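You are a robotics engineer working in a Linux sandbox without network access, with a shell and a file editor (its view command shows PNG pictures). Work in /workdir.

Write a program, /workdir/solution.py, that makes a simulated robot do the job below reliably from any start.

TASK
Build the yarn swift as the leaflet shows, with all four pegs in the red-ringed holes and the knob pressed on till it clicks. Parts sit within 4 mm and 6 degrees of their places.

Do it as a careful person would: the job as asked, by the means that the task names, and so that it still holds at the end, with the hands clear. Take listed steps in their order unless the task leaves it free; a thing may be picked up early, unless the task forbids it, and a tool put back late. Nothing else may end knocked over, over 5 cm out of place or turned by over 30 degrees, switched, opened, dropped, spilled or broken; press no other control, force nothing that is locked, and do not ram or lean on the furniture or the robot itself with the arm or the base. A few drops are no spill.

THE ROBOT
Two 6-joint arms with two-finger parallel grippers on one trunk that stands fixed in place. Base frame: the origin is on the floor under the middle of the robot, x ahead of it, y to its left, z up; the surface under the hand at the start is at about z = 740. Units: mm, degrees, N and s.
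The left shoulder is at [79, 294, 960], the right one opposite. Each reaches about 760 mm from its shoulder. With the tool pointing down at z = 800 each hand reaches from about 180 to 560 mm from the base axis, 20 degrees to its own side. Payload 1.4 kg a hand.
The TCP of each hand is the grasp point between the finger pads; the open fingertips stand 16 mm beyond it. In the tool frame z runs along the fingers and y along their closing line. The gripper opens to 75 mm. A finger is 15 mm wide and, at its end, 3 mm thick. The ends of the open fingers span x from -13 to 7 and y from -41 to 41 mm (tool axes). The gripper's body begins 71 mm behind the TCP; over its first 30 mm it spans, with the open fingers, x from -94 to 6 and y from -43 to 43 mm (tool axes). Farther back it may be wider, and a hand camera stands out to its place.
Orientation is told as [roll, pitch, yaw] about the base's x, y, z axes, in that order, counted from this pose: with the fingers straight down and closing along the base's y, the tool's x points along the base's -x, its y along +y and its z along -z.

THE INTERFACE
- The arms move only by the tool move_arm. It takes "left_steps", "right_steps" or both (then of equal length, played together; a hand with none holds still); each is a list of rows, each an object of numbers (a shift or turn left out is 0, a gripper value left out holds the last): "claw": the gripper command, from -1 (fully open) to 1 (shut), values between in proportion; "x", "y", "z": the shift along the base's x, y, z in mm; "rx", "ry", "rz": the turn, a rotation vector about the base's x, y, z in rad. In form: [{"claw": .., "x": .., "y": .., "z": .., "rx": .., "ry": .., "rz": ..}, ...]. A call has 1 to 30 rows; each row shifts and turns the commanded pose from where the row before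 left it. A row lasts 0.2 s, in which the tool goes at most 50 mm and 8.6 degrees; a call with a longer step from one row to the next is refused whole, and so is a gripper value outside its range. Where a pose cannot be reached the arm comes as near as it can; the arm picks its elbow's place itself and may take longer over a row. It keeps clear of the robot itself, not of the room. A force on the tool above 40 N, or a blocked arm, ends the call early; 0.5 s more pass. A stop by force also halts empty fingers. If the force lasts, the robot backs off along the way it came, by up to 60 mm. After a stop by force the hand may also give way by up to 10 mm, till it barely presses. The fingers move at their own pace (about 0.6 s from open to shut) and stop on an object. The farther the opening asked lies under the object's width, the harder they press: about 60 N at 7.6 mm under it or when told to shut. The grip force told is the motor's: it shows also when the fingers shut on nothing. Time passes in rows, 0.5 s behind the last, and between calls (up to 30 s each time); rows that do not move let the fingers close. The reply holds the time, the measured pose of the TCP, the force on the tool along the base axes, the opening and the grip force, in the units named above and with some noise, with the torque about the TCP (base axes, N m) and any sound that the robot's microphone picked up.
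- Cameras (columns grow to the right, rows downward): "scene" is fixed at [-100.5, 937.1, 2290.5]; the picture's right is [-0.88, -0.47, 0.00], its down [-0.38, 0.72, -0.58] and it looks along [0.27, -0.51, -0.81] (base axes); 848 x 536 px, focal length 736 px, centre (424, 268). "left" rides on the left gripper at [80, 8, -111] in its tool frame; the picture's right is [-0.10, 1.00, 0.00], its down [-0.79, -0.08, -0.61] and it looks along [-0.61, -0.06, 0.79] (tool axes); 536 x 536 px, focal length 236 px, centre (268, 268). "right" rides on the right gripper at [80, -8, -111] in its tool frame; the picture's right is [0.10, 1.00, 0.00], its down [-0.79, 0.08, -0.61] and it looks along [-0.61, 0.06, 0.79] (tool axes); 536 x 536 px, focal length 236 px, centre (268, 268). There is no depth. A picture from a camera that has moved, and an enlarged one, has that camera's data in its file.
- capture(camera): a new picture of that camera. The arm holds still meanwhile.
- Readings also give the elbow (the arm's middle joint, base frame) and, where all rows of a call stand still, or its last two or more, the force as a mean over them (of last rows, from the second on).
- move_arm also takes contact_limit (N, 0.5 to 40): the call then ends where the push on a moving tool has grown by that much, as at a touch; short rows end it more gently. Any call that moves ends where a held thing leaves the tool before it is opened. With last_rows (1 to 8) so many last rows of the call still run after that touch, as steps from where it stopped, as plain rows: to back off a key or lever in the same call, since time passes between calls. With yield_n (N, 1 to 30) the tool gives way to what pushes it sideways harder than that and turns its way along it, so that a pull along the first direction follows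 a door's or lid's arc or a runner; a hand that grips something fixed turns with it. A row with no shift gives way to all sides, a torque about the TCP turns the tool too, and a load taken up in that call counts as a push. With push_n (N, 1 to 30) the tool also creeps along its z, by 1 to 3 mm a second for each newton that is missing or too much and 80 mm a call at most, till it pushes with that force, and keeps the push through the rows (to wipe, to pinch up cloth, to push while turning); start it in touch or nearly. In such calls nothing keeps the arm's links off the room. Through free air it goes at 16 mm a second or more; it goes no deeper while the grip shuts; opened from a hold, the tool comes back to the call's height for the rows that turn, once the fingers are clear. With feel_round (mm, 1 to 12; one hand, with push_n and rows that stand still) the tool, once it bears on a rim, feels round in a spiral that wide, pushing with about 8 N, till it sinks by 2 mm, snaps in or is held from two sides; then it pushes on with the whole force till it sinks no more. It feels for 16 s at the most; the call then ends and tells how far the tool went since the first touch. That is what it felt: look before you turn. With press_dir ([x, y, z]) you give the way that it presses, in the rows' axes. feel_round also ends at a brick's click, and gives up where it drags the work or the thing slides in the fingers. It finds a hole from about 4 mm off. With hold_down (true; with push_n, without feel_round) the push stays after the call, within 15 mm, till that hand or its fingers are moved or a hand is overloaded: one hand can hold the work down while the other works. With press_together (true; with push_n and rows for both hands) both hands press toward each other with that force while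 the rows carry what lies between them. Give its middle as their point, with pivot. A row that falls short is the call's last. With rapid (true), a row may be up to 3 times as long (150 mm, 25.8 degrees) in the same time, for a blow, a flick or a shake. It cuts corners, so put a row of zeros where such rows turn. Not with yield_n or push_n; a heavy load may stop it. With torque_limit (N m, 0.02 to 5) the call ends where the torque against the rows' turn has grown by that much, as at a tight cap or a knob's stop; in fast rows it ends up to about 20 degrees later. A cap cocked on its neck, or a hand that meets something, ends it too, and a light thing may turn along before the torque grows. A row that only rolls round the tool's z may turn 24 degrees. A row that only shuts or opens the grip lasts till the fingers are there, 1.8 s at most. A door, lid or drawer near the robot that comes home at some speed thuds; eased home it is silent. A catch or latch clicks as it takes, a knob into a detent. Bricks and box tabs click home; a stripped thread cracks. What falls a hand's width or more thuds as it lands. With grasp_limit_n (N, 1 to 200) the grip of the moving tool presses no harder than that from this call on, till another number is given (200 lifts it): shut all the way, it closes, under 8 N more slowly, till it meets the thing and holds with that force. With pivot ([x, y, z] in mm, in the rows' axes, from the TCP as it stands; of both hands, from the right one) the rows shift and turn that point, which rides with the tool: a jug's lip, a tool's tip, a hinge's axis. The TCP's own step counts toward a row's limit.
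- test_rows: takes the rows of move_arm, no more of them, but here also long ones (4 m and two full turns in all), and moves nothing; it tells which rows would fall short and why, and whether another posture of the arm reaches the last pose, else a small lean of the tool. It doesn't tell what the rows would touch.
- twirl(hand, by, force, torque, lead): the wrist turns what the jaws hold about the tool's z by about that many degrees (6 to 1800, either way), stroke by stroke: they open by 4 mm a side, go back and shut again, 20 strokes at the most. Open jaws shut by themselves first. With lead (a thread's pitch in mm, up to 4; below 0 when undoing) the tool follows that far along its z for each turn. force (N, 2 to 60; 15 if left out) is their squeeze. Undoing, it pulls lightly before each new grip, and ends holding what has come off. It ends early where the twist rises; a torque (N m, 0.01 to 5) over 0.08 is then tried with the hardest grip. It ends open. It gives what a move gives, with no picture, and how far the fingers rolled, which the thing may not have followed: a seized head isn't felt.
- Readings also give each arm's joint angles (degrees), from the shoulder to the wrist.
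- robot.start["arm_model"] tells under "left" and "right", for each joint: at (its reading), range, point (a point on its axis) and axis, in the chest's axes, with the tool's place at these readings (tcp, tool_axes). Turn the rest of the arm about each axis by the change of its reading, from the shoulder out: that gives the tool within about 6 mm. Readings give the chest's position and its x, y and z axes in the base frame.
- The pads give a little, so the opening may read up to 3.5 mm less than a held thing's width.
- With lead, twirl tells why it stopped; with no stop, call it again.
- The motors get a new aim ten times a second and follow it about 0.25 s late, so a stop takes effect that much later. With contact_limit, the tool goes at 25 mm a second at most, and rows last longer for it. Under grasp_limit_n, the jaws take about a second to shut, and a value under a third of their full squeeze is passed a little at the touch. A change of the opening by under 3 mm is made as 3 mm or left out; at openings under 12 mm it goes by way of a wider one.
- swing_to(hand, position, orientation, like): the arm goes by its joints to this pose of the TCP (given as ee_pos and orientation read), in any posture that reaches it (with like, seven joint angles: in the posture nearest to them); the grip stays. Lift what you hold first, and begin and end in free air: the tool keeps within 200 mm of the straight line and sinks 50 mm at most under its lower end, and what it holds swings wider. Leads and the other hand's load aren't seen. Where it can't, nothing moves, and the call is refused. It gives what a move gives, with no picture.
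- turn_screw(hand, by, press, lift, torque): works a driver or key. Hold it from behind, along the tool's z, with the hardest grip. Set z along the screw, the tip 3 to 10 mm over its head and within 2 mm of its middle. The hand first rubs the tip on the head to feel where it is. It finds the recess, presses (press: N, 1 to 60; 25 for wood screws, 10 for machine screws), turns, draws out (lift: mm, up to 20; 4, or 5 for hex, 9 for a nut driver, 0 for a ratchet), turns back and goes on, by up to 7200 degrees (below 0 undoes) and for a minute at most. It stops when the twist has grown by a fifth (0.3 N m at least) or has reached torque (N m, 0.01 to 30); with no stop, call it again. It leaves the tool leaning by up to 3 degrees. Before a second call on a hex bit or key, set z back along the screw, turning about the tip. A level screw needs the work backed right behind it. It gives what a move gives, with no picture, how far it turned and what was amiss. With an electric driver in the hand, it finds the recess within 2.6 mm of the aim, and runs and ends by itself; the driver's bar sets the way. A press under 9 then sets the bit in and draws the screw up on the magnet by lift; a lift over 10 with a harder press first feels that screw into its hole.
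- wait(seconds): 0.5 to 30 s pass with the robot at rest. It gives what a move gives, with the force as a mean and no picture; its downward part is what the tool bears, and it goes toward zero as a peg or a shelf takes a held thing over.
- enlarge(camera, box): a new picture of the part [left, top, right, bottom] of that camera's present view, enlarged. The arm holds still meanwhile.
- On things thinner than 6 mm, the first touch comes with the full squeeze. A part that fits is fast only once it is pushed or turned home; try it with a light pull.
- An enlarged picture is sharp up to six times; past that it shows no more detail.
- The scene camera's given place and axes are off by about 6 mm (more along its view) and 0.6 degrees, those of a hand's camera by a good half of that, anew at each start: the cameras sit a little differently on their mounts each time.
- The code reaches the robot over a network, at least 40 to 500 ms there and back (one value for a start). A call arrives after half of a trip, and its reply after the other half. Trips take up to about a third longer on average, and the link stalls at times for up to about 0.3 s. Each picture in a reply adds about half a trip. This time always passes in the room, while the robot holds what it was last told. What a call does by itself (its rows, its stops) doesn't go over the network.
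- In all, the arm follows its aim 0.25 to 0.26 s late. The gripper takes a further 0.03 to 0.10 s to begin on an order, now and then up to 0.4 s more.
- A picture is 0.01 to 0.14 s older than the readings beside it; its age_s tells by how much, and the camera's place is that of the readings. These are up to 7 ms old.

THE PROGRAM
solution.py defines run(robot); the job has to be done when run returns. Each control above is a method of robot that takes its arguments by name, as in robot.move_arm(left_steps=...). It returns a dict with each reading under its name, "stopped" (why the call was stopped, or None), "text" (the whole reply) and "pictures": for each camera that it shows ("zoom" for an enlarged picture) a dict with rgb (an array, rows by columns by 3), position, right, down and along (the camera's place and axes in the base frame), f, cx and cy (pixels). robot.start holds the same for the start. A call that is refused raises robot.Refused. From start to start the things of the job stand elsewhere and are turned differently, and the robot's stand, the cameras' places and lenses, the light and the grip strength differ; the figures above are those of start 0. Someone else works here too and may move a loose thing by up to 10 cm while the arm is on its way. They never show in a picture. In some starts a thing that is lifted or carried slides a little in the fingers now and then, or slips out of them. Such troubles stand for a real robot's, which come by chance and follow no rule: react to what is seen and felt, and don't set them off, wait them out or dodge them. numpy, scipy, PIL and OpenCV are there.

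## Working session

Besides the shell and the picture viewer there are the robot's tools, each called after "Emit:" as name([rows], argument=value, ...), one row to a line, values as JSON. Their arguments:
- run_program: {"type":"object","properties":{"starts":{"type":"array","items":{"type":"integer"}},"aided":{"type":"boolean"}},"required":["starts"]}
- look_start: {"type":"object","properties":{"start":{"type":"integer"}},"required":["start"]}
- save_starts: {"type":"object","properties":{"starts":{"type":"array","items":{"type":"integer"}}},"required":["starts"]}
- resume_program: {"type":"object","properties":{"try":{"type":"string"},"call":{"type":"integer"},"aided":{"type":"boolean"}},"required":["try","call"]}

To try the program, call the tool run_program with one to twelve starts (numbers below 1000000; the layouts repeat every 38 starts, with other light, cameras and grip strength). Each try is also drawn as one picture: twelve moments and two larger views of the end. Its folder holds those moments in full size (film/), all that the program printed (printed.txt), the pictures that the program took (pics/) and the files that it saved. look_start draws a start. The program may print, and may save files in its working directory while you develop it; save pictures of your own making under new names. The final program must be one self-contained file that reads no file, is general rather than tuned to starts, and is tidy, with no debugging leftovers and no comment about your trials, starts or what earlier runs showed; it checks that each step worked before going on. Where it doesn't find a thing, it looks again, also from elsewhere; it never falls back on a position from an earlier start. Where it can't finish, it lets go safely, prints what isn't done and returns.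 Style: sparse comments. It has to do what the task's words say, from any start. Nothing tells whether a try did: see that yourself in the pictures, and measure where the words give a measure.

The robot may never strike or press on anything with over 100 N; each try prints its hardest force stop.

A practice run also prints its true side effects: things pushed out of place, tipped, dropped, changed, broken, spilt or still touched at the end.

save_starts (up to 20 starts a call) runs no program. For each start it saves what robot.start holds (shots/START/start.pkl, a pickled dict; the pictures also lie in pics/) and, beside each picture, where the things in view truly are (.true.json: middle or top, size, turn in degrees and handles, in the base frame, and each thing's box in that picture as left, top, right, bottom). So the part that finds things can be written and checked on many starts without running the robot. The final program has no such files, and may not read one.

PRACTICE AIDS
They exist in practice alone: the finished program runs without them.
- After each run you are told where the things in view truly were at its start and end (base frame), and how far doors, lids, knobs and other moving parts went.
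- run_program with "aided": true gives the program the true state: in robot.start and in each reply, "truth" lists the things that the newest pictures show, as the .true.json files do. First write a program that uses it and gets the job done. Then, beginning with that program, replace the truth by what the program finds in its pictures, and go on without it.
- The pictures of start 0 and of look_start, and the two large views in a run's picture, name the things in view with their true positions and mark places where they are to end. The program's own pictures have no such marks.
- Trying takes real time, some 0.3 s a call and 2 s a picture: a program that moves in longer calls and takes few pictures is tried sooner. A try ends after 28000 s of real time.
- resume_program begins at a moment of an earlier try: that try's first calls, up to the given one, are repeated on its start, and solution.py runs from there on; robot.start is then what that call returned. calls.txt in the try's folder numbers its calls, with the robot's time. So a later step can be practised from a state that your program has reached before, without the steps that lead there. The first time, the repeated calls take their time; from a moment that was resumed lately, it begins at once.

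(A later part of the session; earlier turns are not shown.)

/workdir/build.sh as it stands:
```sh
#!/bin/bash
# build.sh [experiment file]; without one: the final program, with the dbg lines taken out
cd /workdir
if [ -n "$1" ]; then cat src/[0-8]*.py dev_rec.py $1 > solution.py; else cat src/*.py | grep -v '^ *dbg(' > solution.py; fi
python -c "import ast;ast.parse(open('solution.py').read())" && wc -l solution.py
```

View /workdir/runs/038_start26/film.png

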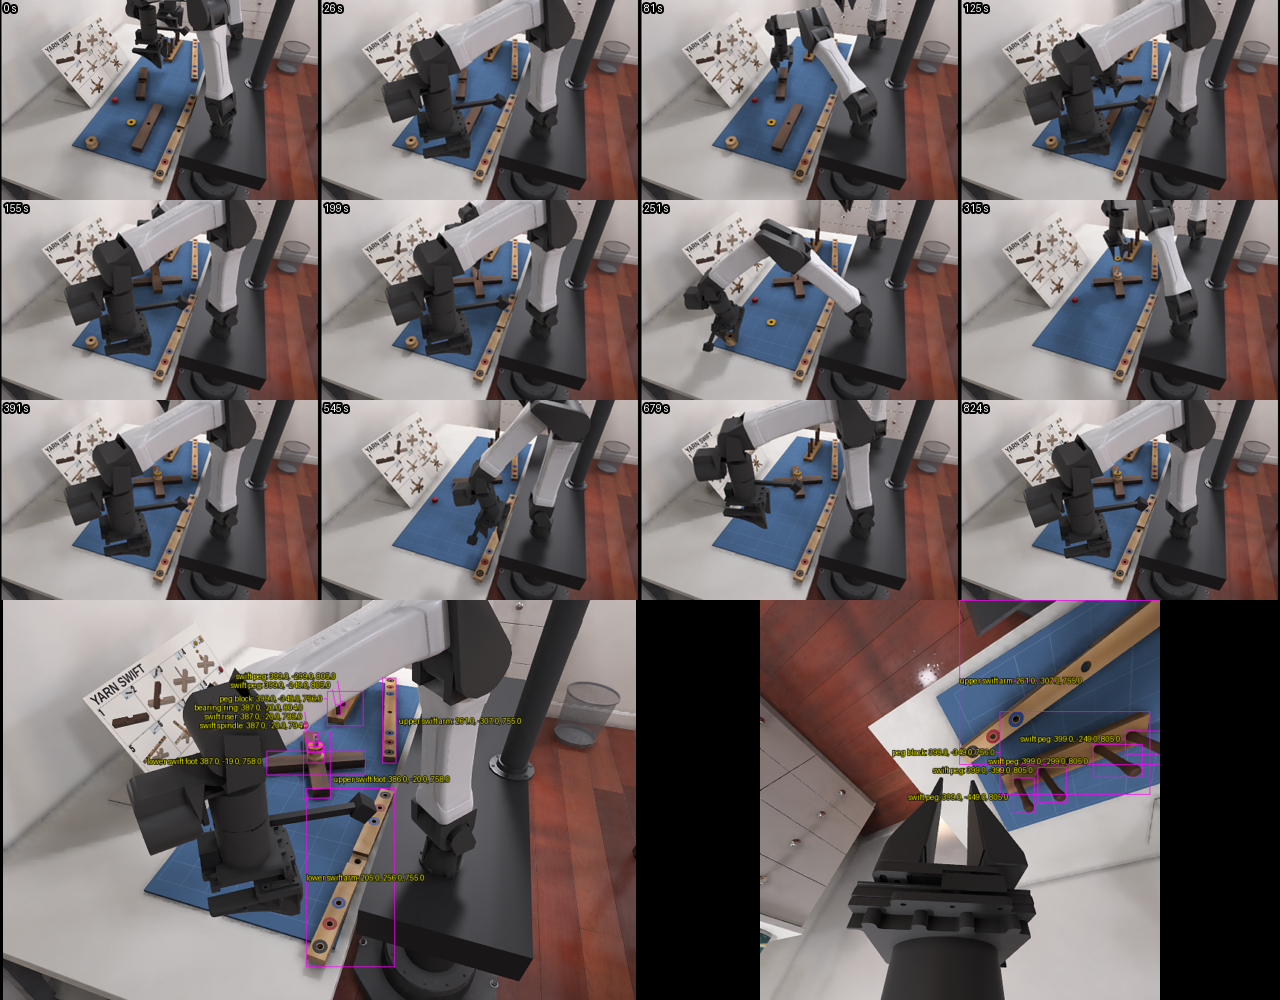

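```bash
cd /workdir && ls runs/038_start26 && wc -l runs/038_start26/calls.txt && sed -n 215,260p runs/038_start26/calls.txt | cut -c1-200
```

```text
calls.txt
film
film.png
pics
printed.txt
solution.py
397 runs/038_start26/calls.txt
215 431.1 s move_arm
216 431.4 s capture
217 435.4 s move_arm
218 435.7 s capture
219 438.5 s move_arm
220 438.8 s capture
221 443.5 s move_arm
222 445.6 s move_arm
223 446.0 s capture
224 448.9 s move_arm
225 449.2 s capture
226 453.0 s move_arm
227 453.3 s capture
228 456.1 s move_arm
229 456.4 s capture
230 461.2 s move_arm
231 471.3 s move_arm
232 472.3 s swing_to
233 472.6 s capture
234 480.6 s move_arm
235 481.9 s move_arm
236 483.3 s move_arm
237 484.3 s move_arm
238 487.5 s move_arm
239 488.5 s swing_to
240 489.9 s move_arm
241 490.8 s swing_to
242 492.6 s move_arm
243 498.6 s move_arm
244 501.0 s move_arm
245 501.3 s capture
246 504.3 s move_arm
247 504.6 s capture
248 508.6 s move_arm
249 508.9 s capture
250 511.6 s move_arm
251 511.9 s capture
252 516.8 s move_arm
253 519.0 s move_arm
254 519.3 s capture
255 522.1 s move_arm
256 522.4 s capture
257 526.2 s move_arm
258 526.5 s capture
259 529.2 s move_arm
260 529.5 s capture
```

```bash
cd /workdir && ./build.sh ex8.py && cat ex8.py && cat src/60_plan.py
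```

```text
2450 solution.py


def run(robot):
    robot = Recorder(robot)
    job = robot.job = Builder(robot)
    try:
        if job.build():
            print('The swift is built.')
        else:
            job.give_up()
    except Exception:
        print(traceback.format_exc()[-900:])
    finally:
        print('calls', len(robot.log), 'time', robot.log[-1][2].get('time'), 'cpu %.0f' % time.process_time())
        robot.save()


# Planning

STEPS = ('lower foot', 'upper foot', 'spindle', 'riser', 'ring', 'lower arm', 'upper arm') + PEGS + ('knob',)
FEET, ARMS, STANDING = STEPS[:2], STEPS[5:7], PEGS + ('spindle',)
# height and turn in the finished swift
SEATS = {'lower foot': (0, 0), 'upper foot': (0, 90), 'spindle': (4, 0), 'riser': (24, 0), 'ring': (54, 0),
         'lower arm': (62, 45), 'upper arm': (62, 135), 'knob': (82, 0)}
PEG_SEAT = 5.
FOOT_DIPS = np.array([2.5, 3.8]) * DEG
PLATFORM = (-100, -420, 795), (160, 420, 855)  # the robot's own, in its base frame
LEAFLET = pose(rot([0, 29 * DEG, 0]), (205, 0, TABLE_Z))
FINGER_BALLS = np.array([(2, 1, 13, 3), (-4, 1, 12, 3), (2, 2, 5, 4), (-9, 2, 5, 4), (1, 3, -7, 5), (-11, 3, -7, 5),
                         (-22, 3, -8, 5), (-1, 6, -24, 8), (-17, 6, -24, 8), (-34, 6, -26, 8), (-5, 9, -43, 11),
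                         (-28, 8, -43, 11), (-50, 6, -45, 10), (-6, 12, -62, 13), (-34, 12, -62, 13),
                         (-60, 10, -64, 13), (-83, 8, -68, 13)], float)
HAND_BALLS = np.array([(x, y, -88, 21) for x in (-8, -44, -78) for y in (-30, 0, 30)] +
                      [(-44, 0, -130, 36), (-44, 0, -175, 40), (-44, 0, -225, 62),
                       (88, 0, -121, 24), (40, 0, -125, 12)], float)
SIGHT_BALLS = np.linspace((70, 0, -96, 3), (18, 0, -22, 10), 6)


def hand_balls(opening):
    fingers = on_both_fingers(FINGER_BALLS[:, :3], opening).reshape(-1, 3)
    return np.r_[np.c_[fingers, np.tile(FINGER_BALLS[:, 3], 2)], HAND_BALLS]


def part_balls(name, M=np.eye(4)):
    length, width, height = SHAPES[name].size
    if not SHAPES[name].round:
        r = height / 2
        balls = [(x, y, r, r) for x in np.linspace(r - length / 2 - 2, length / 2 - r + 2, int(length / 16))
                 for y in (r - width / 2, width / 2 - r)]
    elif height > width:
        balls = [(0, 0, z, width / 2) for z in np.linspace(width / 2, height - width / 2, 8)]
    else:
        r = min(height / 2, 8)
        balls = [(*(e[:2] * (width / 2 - r)), z, r) for e in circle(8) for z in {r, height - r}]
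    balls = np.array(balls)
    return np.c_[apply(M, balls[:, :3]), balls[:, 3]]


def top_of(name, M):
    return part_balls(name, M)[:, 2:].sum(1).max()


def prism(M, low, high, radius=0.):
    """An obstacle: a box, grown sideways by radius."""
    return M @ flat(*np.add(low, high) / 2), np.subtract(high, low) / 2, radius


def part_prism(name, M):
    length, width, height = SHAPES[name].size
    if SHAPES[name].round:
        return prism(M, (0, 0, 0), (0, 0, height), width / 2)
    return prism(M, (-length / 2, -width / 2, 0), (length / 2, width / 2, height))


def clearance(poses, balls, prisms):
    X = apply(poses, balls[:, :3]).astype('f4')
    best = np.full(X.shape[:-2], 60.)
    reach = norm(balls[:, :3], axis=1).max() + balls[:, 3].max() + 60
    for M, half, radius in prisms:
        origin = np.maximum(np.abs((poses[..., :3, 3] - M[:3, 3]) @ M[:3, :3]) - half, 0)
        near = norm(origin, axis=-1) < reach + radius
        if near.any():
            d = np.abs((X[near] - M[:3, 3].astype('f4')) @ M[:3, :3].astype('f4')) - half.astype('f4')
            out = np.maximum(d, 0)
            side = np.hypot(out[..., 0], out[..., 1]) - radius
            distance = np.hypot(np.maximum(side, 0), out[..., 2]) + np.minimum(np.maximum(side, d[..., 2]), 0)
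            best[near] = np.minimum(best[near], (distance - balls[:, 3]).min(-1))
    return best


def lifted_clearance(poses, lifts, balls, prisms, bonus=0.):
    return np.min([clearance(shifted(poses, UP * h), balls, prisms) + h * bonus for h in lifts], 0)


def berth(arm, poses, opening):
    """By how much the robot's own readings have the fingers clear its platform on their way down to the poses."""
    read, fingers = arm.chain.fk(arm.joints(poses)), hand_balls(opening)[:-len(HAND_BALLS)]
    return lifted_clearance(read, (0, 35, 70), fingers, [prism(np.eye(4), *PLATFORM)])


def spins(name):
    """The turns that leave the part looking the same."""
    return pose(rz(np.arange(0, 360, 15 if SHAPES[name].round else 180)))


def grip_width(name):
    return 14. if name in PEGS else SHAPES[name].size[1]


def grips(name):
    """Tool poses in the part's frame, and what each costs."""
    found = []
    for lean in (0, 12, 24, 36, -12):
        T = tool_pose((0, 0, 0), 0, lean)
        if name in STANDING:
            found.append((shifted(T, UP * 65 - apply(T, (-2, 0, 5))), 0, lean))
            continue
        tip = {'ring': 1.5, 'riser': 2.5}.get(name, 3.5)
        T = shifted(T, -apply(T, (-1, 0, 10)))
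        T = shifted(T, UP * (tip - apply(T, FINGER[:2])[:, 2].min()))
        for x in (0,) if SHAPES[name].round else (34, 48, 65, 85, -48, -65, -85):
            found.append((shifted(T, (x, 0, 0)), max(abs(x) - 34, 0) / 40 + 1.5 * (x < 0), lean))
    return np.array([f[0] for f in found]), np.array([f[1] + (f[2] / 25) ** 2 + (f[2] < 0) * .5 for f in found])


def fallen_grips(name):
    """The same for a rod that lies. Leaning far towards its lower end, the hand can stand it up."""
    found, M = [], on_its_side(np.eye(4), 0, SHAPES[name].size[0])
    for (yaw, lean), x in itertools.product(((180, 45), (180, 36), (180, 18), (180, 0), (0, 18), (0, 0)), (60, 42, 24)):
        T = tool_pose((0, 0, 0), yaw, lean)
        found.append((inv(M) @ shifted(T, (x, 0, .5) - apply(T, FINGER[0])), (lean / 25) ** 2 + (60 - x) / 15))
    return [np.array(column) for column in zip(*found)]


def rolled(name, angle):
    """A bar tipped on one long edge, as the fingers tip it when they close on it aslant."""
    return pivoted(np.eye(4), [angle * DEG, 0, 0], np.array([0, -np.sign(angle) * grip_width(name) / 2, 0]))


def askew(direction, M):
    """0 for a direction along or across a part at M, 1 for a diagonal one."""
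    return np.abs(np.sin(2 * (np.arctan2(direction[..., 1], direction[..., 0]) - yaw_of(M) * DEG)))


class Plan:
    """pick: the tool's pose for taking the part; roll: by how much the part tips then."""

    def __init__(self, cost, arm=None, pick=None, roll=0):
        self.cost, self.arm, self.pick, self.roll = cost, arm, pick, roll


class Planner:
    """Knows where things are and chooses grips, places and routes among them."""

    def __init__(self, rig):
        self.rig, self.arms, self.things, self.done = rig, list(rig.arms.values()), {}, []

    def fixed(self):
        base = inv(self.rig.cal.board())
        shoulders = [prism(base @ flat(*arm.chain.point[0, :2]), (0, 0, 850), (0, 0, 1020), 60) for arm in self.arms]
        return [prism(base, *PLATFORM), prism(LEAFLET, (0, -330, 0), (200, 330, 310))] + shoulders

    def holder(self, name):
        return next((arm for arm in self.arms if arm.holds == name), None)

    def other(self, arm):
        return self.arms[arm is self.arms[0]]

    def free_arms(self):
        return [arm for arm in self.arms if not arm.holds]

    def prisms(self, things, *without):
        return self.fixed() + [part_prism(n, M) for n, M in things.items() if n not in without]

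    def pose_costs(self, arm, name, grip, M, things, placing, margin=3.):
        """The tool's poses, and what it costs, to hold the part at M by each grip, for each of its like turns."""
        poses, opening = M @ spins(name)[:, None] @ grip, grip_width(name) + (10 if placing else 14)
        notched = placing and name == 'upper foot'
        dip = np.cross(UP, unit((M[:3, 3] - arm.shoulder()) * [1, 1, 0])) * FOOT_DIPS[1] * notched
        reached = pivoted(poses, dip, M[:3, 3])
        q, spare, _ = arm.leeway(reached)
        _, left, slack = arm.leeway(shifted(reached, UP * (35 if placing else 22)))
        spare = np.minimum(spare, np.minimum(left + 2, slack + 3))
        tips = apply(poses, on_both_fingers(FINGER[:2], opening).reshape(-1, 3))
        lowest = (tips[..., 2] - ground(tips)).min(-1)
        body = (apply(poses, HAND_BALLS[:, :3])[..., 2] - HAND_BALLS[:, 3]).min(-1)
        ok = (spare > margin) & (lowest > margin - 4.5) & (body > 12)
        costs = np.full(ok.shape, np.inf)
        if not ok.any():
            return poses, costs
        T, q, prisms = poses[ok], q[ok], self.prisms(things, name)
        room = lifted_clearance(T, (0, 15, 40, 80), hand_balls(opening), prisms, 1 / 15)
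        cost = (short_of(12, room) / 5) ** 2 + (short_of(19, berth(arm, T, opening)) / 3) ** 2
        cost += (short_of(14, spare[ok]) / 7) ** 2 + (q[:, 5] / 1.6) ** 2 / 2 + 2 * short_of(1, lowest[ok])
        looked_at = apply(T, [(-80., 0, 100)])[:, 0, :2]
        cost += short_of(50, BOARD_HALF - np.abs(looked_at)).sum(1) / 80
        for S in arm.shunned:
            cost += 4 * np.exp(-((gap(T, S) / [40, 40, 200, .2, .2, .2]) ** 2).sum(1))
        if placing:
            cost += (short_of(46, (q[:, 2] - arm.chain.straight) / DEG) / 6) ** 2
        else:
            cost += np.clip(-lifted_clearance(T, (0, 20), SIGHT_BALLS, prisms), 0, 12)
        if notched:
            cost += 7 * askew(apply(T, arm.chain.wrist[None])[:, 0] - arm.shoulder(), M)
        costs[ok] = np.where(room > margin - 1, cost, np.inf)
        return poses, costs

    def held_costs(self, arm, target, things):
        return self.pose_costs(arm, arm.holds, inv(arm.grip)[None], target, things, True, -2)[1][:, 0]

    def bearing(self, name, things):
        """The parts of the swift that this one is stuck on or in."""
        return [n for n in self.done if things[name][2, 3] > 3 and
                clearance(things[name][None], part_balls(name), [part_prism(n, things[n])])[0] < 0]

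    def plan(self, name, target=None, things=None, margin=3.):
        """The best way to take the part so that it can be put at target, or None."""
        things = self.things if things is None else things
        arm = self.holder(name)
        if arm and things[name] is self.things[name]:
            cost = 0 if target is None else self.held_costs(arm, target, things).min()
            return Plan(cost, arm) if np.isfinite(cost) else None
        grip, own = fallen_grips(name) if fallen(things[name]) else grips(name)
        above = np.array([shifted(things[name], UP * h) for h in (25, 50, 75)])
        over = [part_prism(n, things[n]) for n in things if n not in [name, 'block'] + self.bearing(name, things)]
        if clearance(above, part_balls(name), over).min() < 3:
            return None
        best, onward = None, {}
        for roll in (0,) if SHAPES[name].round else (0, 9, -9, 17, -17):
            extra = abs(roll) / 3
            for arm in self.arms if best is None or best.cost > extra + 5 else ():
                poses, pick = self.pose_costs(arm, name, grip, things[name] @ rolled(name, roll), things, False, margin)
                cost = own + pick.min(0) + extra
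                if target is not None and np.isfinite(cost).any():
                    if arm not in onward:
                        onward[arm] = self.pose_costs(arm, name, grip, target, things, True, margin)[1].min(0)
                    cost += onward[arm]
                k = cost.argmin()
                if cost[k] < (best.cost if best else np.inf):
                    best = Plan(cost[k], arm, poses[pick[:, k].argmin(), k], roll)
        return best

    def relay(self, peg, target, holes, things):
        """The index of the hole in which one hand can best leave the peg for the other to take it on, or None."""
        legs = [(self.plan(peg, M, things), self.plan(peg, target, dict(things, **{peg: M}))) for M in holes]
        return min(((a.cost + b.cost, k) for k, (a, b) in enumerate(legs) if a and b), default=(0, None))[1]

    def layout(self, site):
        """Every part's pose in the finished swift; the pegs go from the far holes to the near ones."""
        seats = {name: site @ flat(0, 0, z, turn) for name, (z, turn) in SEATS.items()}
        holes = [seats[arm] @ flat(s * RED_HOLE, 0, PEG_SEAT) for arm in ARMS for s in (1, -1)]
        holes.sort(key=lambda M: -norm(M[:2, 3] - self.things['block'][:2, 3] + [400, 0]))
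        return dict(seats, **dict(zip(PEGS, holes)))

    def in_the_way(self, site, things):
        """The loose parts that lie where the swift goes, or that it would shut in."""
        seats, found = self.layout(site), []
        loose = [n for n in STEPS[1:] if n not in self.done and not self.holder(n)]
        for name in (n for n in loose if (fallen(things[n]) if n in STANDING else things[n][2, 3] < 11)):
            earlier = {n: seats[n] for n in STEPS[:STEPS.index(name)]}
            feet = [part_prism(n, seats[n]) for n in FEET if n in earlier]
            if clearance(things[name][None], part_balls(name), feet)[0] < 9:
                found.append(name)
            elif not self.plan(name, seats[name], dict(things, **earlier)) and self.plan(name, None, things):
                found.append(name)
        return found

    def site_cost(self, site):
        seats, things = self.layout(site), dict(self.things)
        moved = self.in_the_way(site, things)
        cost = sum(8. if name in ARMS else 4. for name in moved)
        for name in moved:
            del things[name]
        for name in STEPS:
            if name in things and not (name == 'lower foot' and site is things[name]):
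                plan = self.plan(name, seats[name], things)
                if plan:
                    cost += plan.cost + 3 * (name == 'lower foot')
                elif name == PEGS[0]:
                    cost += 60 if self.relay(name, seats[name], [seats[n] for n in PEGS[1:]], things) is None else 12
                else:
                    cost += 60
            things[name] = seats[name]
        return cost

    def rough_site_costs(self, sites):
        where = (self.rig.cal.board() @ sites)[:, :2, 3]
        left, right = [norm(where - arm.chain.point[0, :2], axis=1) for arm in self.arms]
        cost = short_of(left, 460) / 12 + short_of(right, 430) / 12 + short_of(400, where[:, 0]) / 15
        cost += short_of(np.abs(sites[:, 0, 3]), 70) / 8 + 4 * askew(sites[:, :3, 3] - self.arms[0].shoulder(), sites)
        feet = np.r_[part_balls(FEET[0]), part_balls(FEET[1], flat(0, 0, 0, 90))]
        arms = np.concatenate([part_balls(n, flat(0, 0, *SEATS[n])) for n in ARMS])
        for name, M in self.things.items():
            if name not in STANDING + FEET[:1]:
                room = clearance(sites, part_balls(FEET[0]) if name == FEET[1] else feet, [part_prism(name, M)])
                cost += (room < 10) * (100 if name == 'block' else 8 if name in ARMS else 4)
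                cost += np.clip(25 - room, 0, 15) / 15
        room = clearance(sites, arms, self.fixed() + [part_prism(n, self.things[n]) for n in PEGS])
        return cost + short_of(45, room) / 10 + 100 * (room < 12)

    def choose_site(self):
        """A place for the lower foot that both hands reach and few parts have to make way for, and the moves to it."""
        base, here = inv(self.rig.cal.board()), self.things['lower foot']
        sites = [here] + [flat(*apply(base, (x, y, BOARD_TOP))[:2], 0, turn) for x in range(370, 461, 15)
                          for y in range(-120, 101, 20) for turn in range(0, 180, 5)]
        poses = np.array(sites)
        cost = self.rough_site_costs(poses) + 2 * (np.arange(len(sites)) > 0)
        tried, costs = [], []
        for k in np.argsort(cost):
            if all(norm(gap(poses[k], poses[j]) * [1, 1, 0, 0, 0, 100]) > 30 for j in tried):
                tried.append(k)
                costs.append(self.site_cost(sites[k]) + cost[k] / 2)
                while len(tried) >= 20 and min(costs) < 25 + len(tried):
                    best = np.argmin(costs)
                    try:
                        return sites[tried[best]], self.clearing(sites[tried[best]])
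                    except Failed:
                        costs[best] = np.inf
            if len(tried) > 90:
                break
        raise Failed('no room for the swift')

    def clearing(self, site):
        """The moves that free the site and bring the lower foot there."""
        things, moves = dict(self.things), []
        for name in self.in_the_way(site, things):
            things[name] = self.free_spot(name, things, site)
            moves.append((name, things[name]))
        if not self.done and site is not things[FEET[0]]:
            if not self.plan(FEET[0], site, things):
                raise Failed('no hand can move the lower foot')
            moves.append((FEET[0], site))
        return moves

    def free_spot(self, name, things, site=None):
        """A place on the board for the part; with a site, one from which it can go on the swift when its turn comes."""
        seats, here, size = {} if site is None else self.layout(site), things[name], SHAPES[name].size
        later = dict(things, **{n: seats[n] for n in STEPS[:STEPS.index(name)] if seats})
        turns = [0] if SHAPES[name].round else yaw_of(here) + np.arange(-90, 90, 15)
        spots = np.array([flat(x, y, 0, turn) for x in range(-150, 151, 20) for y in range(-440, 441, 20)
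                          for turn in (range(0, 360, 30) if fallen(here) else turns)])
        if fallen(here):
            spots = on_its_side(spots, size[2], size[0])
        room = np.minimum(*[clearance(spots, part_balls(name), self.prisms(t, name)) for t in (things, later)])
        arm = self.holder(name)
        if arm:
            _, spare, slack = arm.leeway(spots[:, None] @ spins(name) @ inv(arm.grip))
            room *= (np.minimum(spare, slack) > 6).any(1)
        cost = norm(gap(spots, here) * [1, 1, 0, 0, 0, 150], axis=1) / 100 + short_of(40, room) / 6
        cost += short_of(np.abs(spots[:, 0, 3]), 110) / 20
        if seats:
            cost += short_of(330, norm(spots[:, :2, 3] - site[:2, 3], axis=1)) / 40
        tried, best = [], (np.inf, None)
        for k in (k for k in np.argsort(cost) if room[k] > 14):
            if all(norm(gap(spots[k], spots[j]) * [1, 1, 0, 0, 0, 150]) > 35 for j in tried):
                tried.append(k)
                onward = self.plan(name, seats[name], dict(later, **{name: spots[k]})) if seats else Plan(0)
                there = onward and self.plan(name, spots[k], things)
                if there and cost[k] + onward.cost + there.cost < best[0]:
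                    best = cost[k] + onward.cost + there.cost, spots[k]
            if len(tried) >= (12 if best[1] is not None else 100):
                break
        if best[1] is None:
            raise Failed(f'no free place for the {name}')
        return best[1]

    def swung(self, turn):
        """Where things would be with the swift's arms swung by turn."""
        change = pivoted(np.eye(4), UP * turn * DEG, self.things['spindle'][:3, 3])
        return dict(self.things, **{n: change @ self.things[n] for n in self.done if n in ARMS + PEGS})

    def uncovering(self, name):
        """By how much to swing the swift's arms so that a hand can take the part and fit it."""
        costs = {}
        for turn in (0, 20, -20, 35, -35, 48, -48):
            things = self.swung(turn)
            plan = self.plan(name, levelled(things[ARMS[0]], SEATS[name][0]) @ flat(0, 0, 0, 90), things)
            costs[turn] = plan.cost + 8 * (turn != 0) + abs(turn) / 15 if plan else np.inf
            if costs[turn] < 9:
                break
        return min(costs, key=costs.get)

    def plan_swing(self, turn):
        """The arm, the swift's arm and the grip on it for swinging the arms by turn."""
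        best = (np.inf, None)
        holds = np.array([tool_pose((x, 0, 16 + abs(lean) / 12), 0, lean) for lean in (0, 12, 24, -12)
                          for x in (-205, -110, -85, 85, 110, 205)])
        for arm in self.free_arms():
            for name in (n for n in ARMS if n in self.done):
                cost = sum(self.pose_costs(arm, name, holds, things[name], things, False)[1]
                           for things in (self.things, self.swung(turn))) + 200 / np.abs(holds[:, 0, 3])
                i, k = np.unravel_index(cost.argmin(), cost.shape)
                if cost[i, k] < best[0]:
                    best = cost[i, k], (arm, name, spins(name)[i] @ holds[k])
        if best[1] is None:
            raise Failed('no hand can swing the arms')
        return best[1]

    def route(self, arm, goal, opening=None):
        """Joint paths up, over and down to the tool pose goal that keep clear of everything."""
        start, goal = arm.tool(), arm.tool(arm.eased(goal[None], 2)[0])
        balls = hand_balls(max(arm.opening, opening or 0))
        if arm.holds:
            balls = np.r_[balls, part_balls(arm.holds, arm.grip)]
        other_hand = prism(self.other(arm).tool(), (-100, -60, -290), (110, 60, 16))
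        prisms = self.prisms(self.things, arm.holds) + [other_hand, prism(flat(0, 0), (-900, -900, -50), (900, 900, 0))]
        low = [(apply(T, balls[:, :3])[:, 2] - balls[:, 3]).min() for T in (start, goal)]
        random, best = self.rig.random, (np.inf, None)
        for detours in (0, 6, 40):
            for level in (0, 35, 55, 85, 115, 145, 175, 205):
                up, down = [arm.line(T, shifted(T, UP * max(level - z, 0)), 8) for T, z in zip((start, goal), low)]
                rooms = [clearance(arm.tool(qs), balls, prisms) for qs in (up, down)]
                if any(room[1:].min() < min(1, room[0] - 2) for room in rooms):
                    continue
                for _ in range(max(detours, 1)):
                    a, b = up[-1], down[-1]
                    via = a + (b - a) * .5
                    if detours:
                        middle = arm.tool(a + (b - a) * random.uniform())
                        via = arm.eased(nudged(middle, random.normal(size=6) * [60, 60, 30, 0, 0, .4])[None], 8)[0]
                    over = np.concatenate([np.linspace(p, q, int(np.abs(q - p).max() / (2.5 * DEG)) + 2)
                                           for p, q in ((a, via), (via, b))])
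                    tools = arm.tool(over)
                    room = clearance(tools, balls, prisms).min()
                    cost = norm(np.diff(tools[:, :3, 3], axis=0), axis=1).sum() + 12 * (len(up) + len(down)) + level / 4
                    cost += 40 * max(24 - room, 0)
                    if room > 7 and cost < best[0]:
                        best = cost, (up, over, down[::-1]), room
            if best[1] is not None and best[2] > 16:
                break
        if best[1] is None:
            raise Blocked(f'no clear way for the {arm.hand} arm')
        return best[1]
```

Emit:
run_program(starts=[26,64])

```text
start 26: the program ran to its end; ended at 747 s after 362 calls; force stops 0; side effects: none; picture: runs/039_start26/film.png
truly, at the start (base frame, mm): lower swift foot middle [454.0, 17.0, 758.0], turned -72.0 degrees; upper swift foot middle [324.0, 271.0, 758.0], turned -90.0 degrees; swift spindle middle [399.0, -349.0, 795.0], turned -90.0 degrees; swift riser middle [489.0, 418.0, 761.0], turned -165.0 degrees; bearing ring middle [399.0, 272.0, 750.0], turned 33.0 degrees; lower swift arm middle [205.0, 256.0, 755.0], turned -93.0 degrees; upper swift arm middle [261.0, -307.0, 755.0], turned -79.0 degrees; swift peg middle [399.0, -249.0, 805.0], turned -90.0 degrees; swift peg middle [399.0, -299.0, 805.0], turned -90.0 degrees; swift peg middle [399.0, -399.0, 805.0], turned -90.0 degrees; swift peg middle [399.0, -449.0, 805.0], turned -90.0 degrees; swift knob middle [523.0, 174.0, 757.0], turned -159.0 degrees; peg block middle [399.0, -349.0, 756.0], turned -90.0 degrees; blue project board middle [379.0, -39.0, 743.0], turned -90.0 degrees; swift leaflet middle [705.0, 36.0, 873.0], turned -89.0 degrees
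truly, at the end (base frame, mm): lower swift foot middle [385.0, -20.0, 758.0], turned 25.0 degrees; upper swift foot middle [385.0, -20.0, 758.0], turned -65.0 degrees; swift spindle middle [385.0, -19.0, 794.0], turned -33.0 degrees; swift riser middle [385.0, -19.0, 785.0], turned -95.0 degrees; bearing ring middle [385.0, -19.0, 804.0], turned 28.0 degrees; lower swift arm middle [205.0, 256.0, 755.0], turned -93.0 degrees; upper swift arm middle [261.0, -307.0, 755.0], turned -79.0 degrees; swift peg middle [399.0, -249.0, 805.0], turned -90.0 degrees; swift peg middle [399.0, -299.0, 805.0], turned -90.0 degrees; swift peg middle [399.0, -399.0, 805.0], turned -90.0 degrees; swift peg middle [399.0, -449.0, 805.0], turned -90.0 degrees; swift knob middle [523.0, 174.0, 757.0], turned -159.0 degrees; peg block middle [399.0, -349.0, 756.0], turned -90.0 degrees
Trouble: the lower arm is not where it was
Trouble: the left arm stopped short: out of reach
Trouble: the left arm stopped short: out of reach
Trouble: the left arm stopped short: out of reach
Trouble: the left arm stopped short: out of reach
Trouble: the left arm stopped short: out of reach
Trouble: the left arm stopped short: out of reach
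Not done: lower arm, upper arm, peg 1, peg 2, peg 3, peg 4, knob
calls 363 time 747.2 cpu 118

start 64: the program ran to its end; ended at 934 s after 520 calls; force stops 0; side effects: none; picture: runs/039_start64/film.png
truly, at the start (base frame, mm): lower swift foot middle [454.0, 17.0, 758.0], turned -72.0 degrees; upper swift foot middle [324.0, 271.0, 758.0], turned -90.0 degrees; swift spindle middle [399.0, -349.0, 795.0], turned -90.0 degrees; swift riser middle [489.0, 418.0, 761.0], turned -165.0 degrees; bearing ring middle [399.0, 272.0, 750.0], turned 33.0 degrees; lower swift arm middle [205.0, 256.0, 755.0], turned -93.0 degrees; upper swift arm middle [261.0, -307.0, 755.0], turned -79.0 degrees; swift peg middle [399.0, -249.0, 805.0], turned -90.0 degrees; swift peg middle [399.0, -299.0, 805.0], turned -90.0 degrees; swift peg middle [399.0, -399.0, 805.0], turned -90.0 degrees; swift peg middle [399.0, -449.0, 805.0], turned -90.0 degrees; swift knob middle [523.0, 174.0, 757.0], turned -159.0 degrees; blue project board middle [379.0, -39.0, 743.0], turned -90.0 degrees; peg block middle [399.0, -349.0, 756.0], turned -90.0 degrees; swift leaflet middle [705.0, 36.0, 873.0], turned -89.0 degrees
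truly, at the end (base frame, mm): lower swift foot middle [383.0, -23.0, 758.0], turned 24.0 degrees; upper swift foot middle [383.0, -23.0, 758.0], turned -66.0 degrees; swift riser middle [383.0, -23.0, 785.0], turned -98.0 degrees; lower swift arm middle [384.0, -23.0, 817.0], turned 69.0 degrees; upper swift arm middle [384.0, -23.0, 817.0], turned -20.0 degrees; swift peg middle [439.0, 122.0, 865.0], turned -21.0 degrees; swift peg middle [529.0, -77.0, 865.0], turned -35.0 degrees; swift peg middle [238.0, 31.0, 865.0], turned -50.0 degrees; swift peg middle [329.0, -167.0, 865.0], turned -51.0 degrees; swift knob middle [383.0, -23.0, 840.0], turned -165.0 degrees; peg block middle [399.0, -349.0, 756.0], turned -90.0 degrees
Trouble: the left arm stopped short: stopped in row 7 (left hand): the held thing left the tool; the commanded pose is now the measured one
Trouble: the left arm stopped short: stopped in row 9 (left hand): the held thing left the tool; the commanded pose is now the measured one
The swift is built.
calls 521 time 933.6 cpu 156
```

```bash
cd /workdir && grep -n "lower arm" runs/039_start26/dbg.txt | head -40 | cut -c1-220; cat lg.sh; cat src/70_hands.py
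```

```text
17:20 candidate lower arm at=[-117.74 -267.84 0.03] yaw=101.47 sup=0.74 score=-0.66
19:20 candidate lower arm at=[-177.12 295.54 -0.39] yaw=87.19 sup=0.76 score=0.48
20:20 candidate lower arm at=[-159.60 -52.06 0.05] yaw=100.70 sup=0.38 score=0.38
195:167 take lower arm hand=left cost=18.78 roll=0
197:171 loose lower arm v171 sup 0.79/753 moved=[2.55 -0.34 0.31 -0.27 -7.33 0.06]
198:171 TROUBLE e=the lower arm is not where it was
211:197 still lower arm sup 0.76/1201 
220:197 take lower arm hand=left cost=13.33 roll=9
235:224 still lower arm sup 0.76/1200 
244:224 take lower arm hand=left cost=21.61 roll=9
259:250 still lower arm sup 0.77/1213 
268:250 take lower arm hand=left cost=24.25 roll=0
283:276 still lower arm sup 0.77/1205 
292:276 take lower arm hand=left cost=27.67 roll=0
307:302 still lower arm sup 0.76/1199 
316:302 take lower arm hand=left cost=26.15 roll=9
331:328 still lower arm sup 0.76/1201 
340:328 take lower arm hand=left cost=28.04 roll=0
#!/usr/bin/env python
import sys,re
a=sys.argv
for l in open(f'/workdir/runs/{a[1]}/dbg.txt'):
    c=l.split()[0] if l.strip() else ''
    if c.isdigit() and int(a[2])<=int(c)<=int(a[3]) and not(len(a)>4 and a[4] and re.search(a[4],l)):
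        l=re.sub(r' slid=.*','',l.rstrip());l=re.sub(r'-?0\.00\b','0',l);l=re.sub(r'(?<![0-9])0\.','.',l);print(l[:int(a[5]) if len(a)>5 else 130])


# Handling

IN_BLOCK = dict(zip(STANDING, ((-100, 0, 7), (-50, 0, 7), (50, 0, 7), (100, 0, 7), (0, 0, 5))))
UPRIGHT = np.array([2, 2, .1, 1, 1, 1])
# x, y to the hand's own side, yaw and lean of the tool, high over the table
PARKED = ((250, 500, 35, 0), (340, 530, 0, 0), (330, 560, -30, 0))
SURVEYS = (((330, 430, 15, 0), (470, 410, -10, 12), (440, 120, -20, 12), (330, 130, -45, 0)),
           ((330, 560, 45, 0), (540, 300, 10, 15), (400, 260, -60, 0), (300, 30, -25, -10)))
GOOD, FAIR, FAINT = .66, .48, .4  # support of a fit
EMPTY = 3.5  # fingers that close further hold nothing


def framing(name, M):
    """The point and the span for an enlarged picture of the part."""
    size = SHAPES[name].size
    return (apply(M, UP * size[2] * .4), 170) if SHAPES[name].round else (None, None)


def around(name, M):
    """Poses to start a search from, the nearest first."""
    shifts = np.r_[np.zeros((1, 3)), circle(6) * 6, circle(12) * 12]
    turns = (0,) if SHAPES[name].round else (0, 4, -4)
    return [shifted(M, d) @ flat(0, 0, 0, turn) for d in shifts for turn in turns]


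class Hands(Planner):
    """Looks at parts, takes them, carries them and lets them go."""

    def high_pose(self, arm, x, y, yaw, lean):
        z = 968 + 25 * (ARMS[1] in self.done)
        return inv(self.rig.cal.board()) @ tool_pose((x, arm.side * y, z), arm.side * yaw, lean)

    def look_around(self, places):
        """Pictures from above by each empty hand."""
        views = []
        for arm in self.arms:
            self.park(arm)
        for arm in self.free_arms():
            own, first = [], not self.rig.cal.views[arm.hand]
            for place in places:
                self.fly(arm, self.high_pose(arm, *place))
                own.append(arm.look())
                dbg('survey', own[-1], located=own[-1].info is not None)
            located = [view for view in own if view.info is not None]
            if first:
                arm.find_fingers(own)
                self.find_board(arm, located)
            self.park(arm)
            views += located
        return views

    def find_board(self, arm, views):
        """The grid repeats, so the board's outline has to tell which of its squares the views show."""
        if not views:
            raise Failed('cannot find the board')
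        middle = Survey(views).board_middle()
        dbg('middle', None, middle=middle)
        self.rig.cal.recentre(arm.hand, middle)
        arm.fix = np.zeros(6)
        for view in views:
            view.C = shifted(view.C, -middle)
            view.screens = arm.screens(view.C)

    def fly(self, arm, goal):
        if self.things:
            self.travel(arm, goal)
        else:
            arm.move(goal, speed=200)

    def travel(self, arm, goal, opening=None):
        up, over, down = self.route(arm, goal, opening)
        if norm(gap(arm.tool(up[-1]), arm.tool())[:3]) > 12:
            arm.follow(up[1:], 130)
        arm.follow(np.r_[over, down], 190, opening)
        if arm.holds:
            self.things[arm.holds] = arm.held()

    def park(self, arm):
        """Takes the hand out to its own side, to the first of its places there that it can get to with its load."""
        goals = [self.high_pose(arm, *place) for place in PARKED]
        if min(norm(gap(goal, arm.tool())[:3]) for goal in goals) < 40:
            return
        for goal in goals[:-1]:
            with contextlib.suppress(Blocked):
                return self.fly(arm, goal)
        return self.fly(arm, goals[-1])

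    def make_way(self, arm):
        self.park(self.other(arm))

    def look_at(self, arm, name):
        return arm.look(*framing(name, self.things[name]))

    def measure(self, name, views, spread, start=None, reach=2.5):
        start = self.things[name] if start is None else start
        return fit(SHAPES[name], start, spread, views, solids_of(self.things, name), reach)

    def search(self, name, views, spread, starts):
        """The fit from the first start, or, if that is poor, the best one in the newest view from any start."""
        best = self.measure(name, views, spread, starts[0], 3)
        for start in starts:
            if best.support > GOOD or best.count < 12:
                break
            found = self.measure(name, views[-1:], spread, start, 4)
            if found.support > best.support + .04 and found.count > 20:
                best = found
        return best

    def expected(self, name):
        """Where a loose part should be, and how free it is there."""
        M = self.things[name]
        floor, upright = ground(M[:3, 3]), name in STANDING and not fallen(M)
        if upright and M[2, 3] > 2.5:
            floor = IN_BLOCK[name][2]
        elif name in STANDING and not upright:
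            floor += SHAPES[name].size[0] / 2
        if abs(wrap(tilt_of(M), 90)) > 1.5 + 2 * upright or abs(M[2, 3] - floor) > 2.5:
            return M, FREE
        return levelled(M, floor), UPRIGHT if upright else LEVEL

    def update_loose(self, name, views):
        M, spread = self.expected(name)
        found = self.search(name, views, spread, around(name, M))
        if found.support < GOOD and name not in STANDING:
            found = aslant(SHAPES[name], found, views, solids_of(self.things, name))
        dbg('loose ' + name, views[-1], found, moved=gap(found.M, M) * [1, 1, 1, 57, 57, 57])
        if found.support < (FAINT if fallen(M) else FAIR) or found.count < 25:
            raise Lost(name)
        self.things[name] = found.M

    def examine(self, name):
        """A close look from above at a rod that has fallen, to tell its ends apart."""
        M = self.things[name]
        middle = M @ inv(on_its_side(np.eye(4), SHAPES[name].size[2], 0))
        point = middle[:3, 3]
        arm = min(self.free_arms(), key=lambda a: norm(a.shoulder() - point))
        x, y, _ = apply(self.rig.cal.board(), point)
        self.make_way(arm)
        self.travel(arm, self.high_pose(arm, np.clip(x + 30, 320, 450), y * arm.side, 0, 0))
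        view = arm.look(point, 170)
        found = lying_fit(SHAPES[name], middle, [view], solids_of(self.things, name))
        dbg('examine ' + name, view, found, moved=gap(found.M, M) * [1, 1, 1, 57, 57, 57])
        if found.support > FAINT:
            self.things[name] = found.M

    def update_held(self, arm, view):
        """Measures how the part sits in the fingers, in which it may have slid or turned."""
        name, T = arm.holds, view.C @ inv(arm.eye)
        M = self.things[name] = T @ arm.grip
        found = self.measure(name, [view], information([.7, .2, .2, .3, 1, .3], T), reach=1.5)
        best, count = found.support + .035, found.count
        drops = (0, 5, 11, -5) + (17, 23, 29) * (name in STANDING)
        for drop, turn in itertools.product(drops, (0, -6, 6, -13, 13, -22, 22)):
            start = shifted(pivoted(M, T[:3, 1] * turn * DEG, apply(T, UP * 10)), -UP * drop)
            slid = self.measure(name, [view], information([3, .3, 3, .4, 4, .4], T), start, 3.)
            moved = gap(slid.M, M)
            score = slid.support - .008 * norm(moved[3:]) / DEG - .012 * max(moved[2], 0)
            if score > best and slid.count > .6 * count:
                best, found = score, slid
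            if found.support > GOOD:
                break
        dbg('held ' + name, view, found, moved=gap(inv(T) @ found.M, arm.grip) * [1, 1, 1, 57, 57, 57])
        self.things[name], arm.grip = found.M, inv(T) @ found.M

    def sight(self, arm):
        if arm.opening < EMPTY:
            raise Failed(f'the {arm.holds} has slipped out')
        view = arm.look(*framing(arm.holds, shifted(arm.held(), -UP * 20)))
        self.update_held(arm, view)
        return view

    def reach_round(self, plan, name):
        """Brings the open fingers round the part, measuring it on the way; returns the tool pose aimed at."""
        arm, grip, tilt = plan.arm, inv(self.things[name]) @ plan.pick, tilt_of(self.things[name])
        above = top_of(name, self.things[name]) - plan.pick[2, 3] + 23
        opening = grip_width(name) + 14 + 4 * (name in PEGS) + abs(plan.roll) / 3
        self.make_way(arm)
        self.travel(arm, shifted(plan.pick, UP * (above + 13)), opening)
        arm.rest()
        views = [self.look_at(arm, name)]
        self.update_loose(name, views)
        if abs(tilt_of(self.things[name]) - tilt) > 6:
            raise Lost(name)
        goal = self.things[name] @ grip
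        dbg('over', None, err=gap(arm.tool(), goal) * [1, 1, 1, 57, 57, 57])
        arm.move(shifted(goal, UP * above), speed=55)
        arm.settle(shifted(goal, UP * above), 3.5, 2)
        arm.move(goal, speed=55)
        upright = name in STANDING and not fallen(self.things[name])
        allowed = [2.5, 1.8, 4] if upright else [2.5, 4, 2] if SHAPES[name].round else [6, 4, 2.5]
        for attempt in range(4):
            views.append(self.look_at(arm, name))
            self.update_loose(name, views[-2:])
            goal = self.things[name] @ grip
            miss = gap(inv(goal) @ arm.tool(), np.eye(4))
            dbg('at grip', None, miss=miss * [1, 1, 1, 57, 57, 57])
            if (np.abs(miss) < np.array(allowed + [.035, .035, .05]) * (1 + attempt / 3)).all():
                return goal
            arm.settle(goal, 1.3, 2)
        raise Failed(f'the hand does not get round the {name}')

    def take(self, name, target):
        plan = self.plan(name, target) or self.plan(name, target, margin=0)
        if plan is None:
            raise Failed(f'no hand can take the {name}')
        dbg('take ' + name, None, hand=plan.arm.hand, cost=plan.cost, roll=plan.roll)
        arm, goal = plan.arm, self.reach_round(plan, name)
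        arm.claw(0)
        dbg('shut', None, opening=arm.opening)
        if not -4.5 < arm.opening - grip_width(name) < 3:
            raise Failed(f'the fingers missed the {name}')
        view = self.look_at(arm, name)
        closing = arm.tool()[:3, 1]
        pushed = closing * (closing @ gap(arm.tool(), goal)[:3])
        centred = shifted(self.things[name] @ rolled(name, plan.roll), pushed)
        found = self.measure(name, [view], [2, 2, .15 + abs(plan.roll) / 6, 1, 1, 2], centred, 3)
        dbg('gripped', view, found, moved=gap(found.M, self.things[name]) * [1, 1, 1, 57, 57, 57], grip=(inv(arm.tool()) @ found.M)[:3, 3])
        arm.holds, arm.grip, pinch = name, inv(arm.tool()) @ found.M, arm.opening
        arm.rise(28, 45, free=False)
        if arm.opening < pinch - 2.5:
            arm.holds = None
            raise Lost(name)
        return arm

    def holding(self, name, target):
        """The arm that holds the part so that it can go to target. What is held awkwardly is put aside first."""
        for arm in self.arms:
            plan = arm.holds == name and self.plan(name, target)
            if arm.holds and (not plan or plan.cost > 4 and name not in STANDING):
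                self.set_down(arm, self.free_spot(arm.holds, self.things, levelled(self.things[FEET[0]], 0)))
        return self.holder(name) or self.take(name, target)

    def facing(self, arm, target):
        """The like turn of target at which the hand holds the part best."""
        costs = self.held_costs(arm, target, self.things)
        if not np.isfinite(costs.min()):
            raise Failed(f'the hand cannot bring the {arm.holds} to its place')
        return spins(arm.holds)[costs.argmin()]

    def carry(self, arm, M):
        self.make_way(arm)
        self.travel(arm, M @ inv(arm.grip))

    def bring(self, arm, M, speed=40, free=True):
        arm.move(M @ inv(arm.grip), speed=speed, free=free)

    def let_go(self, arm):
        name, arm.holds = arm.holds, None
        self.things[name] = arm.held()
        arm.relax()
        arm.claw(grip_width(name) + 11 + 4 * (name in PEGS))
        arm.rise(top_of(name, self.things[name]) + 32 - arm.tool()[2, 3], 60)

    def set_down(self, arm, spot):
        name, goal = arm.holds, spot @ self.facing(arm, spot)
        self.carry(arm, shifted(goal, UP * 22))
        arm.rest()
        self.sight(arm)
        for extra in (1.5, 5):
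            self.bring(arm, shifted(goal, -UP * extra), free=False)
            dbg('lowered', None, miss=gap(arm.held(), goal) * [1, 1, 1, 57, 57, 57])
            if arm.held()[2, 3] < goal[2, 3] + 2:
                break
        self.let_go(arm)
        self.things[name] = levelled(self.things[name], goal[2, 3])
        self.update_loose(name, [self.look_at(arm, name)])

    def shift(self, name, spot):
        self.set_down(self.holding(name, spot), spot)
```

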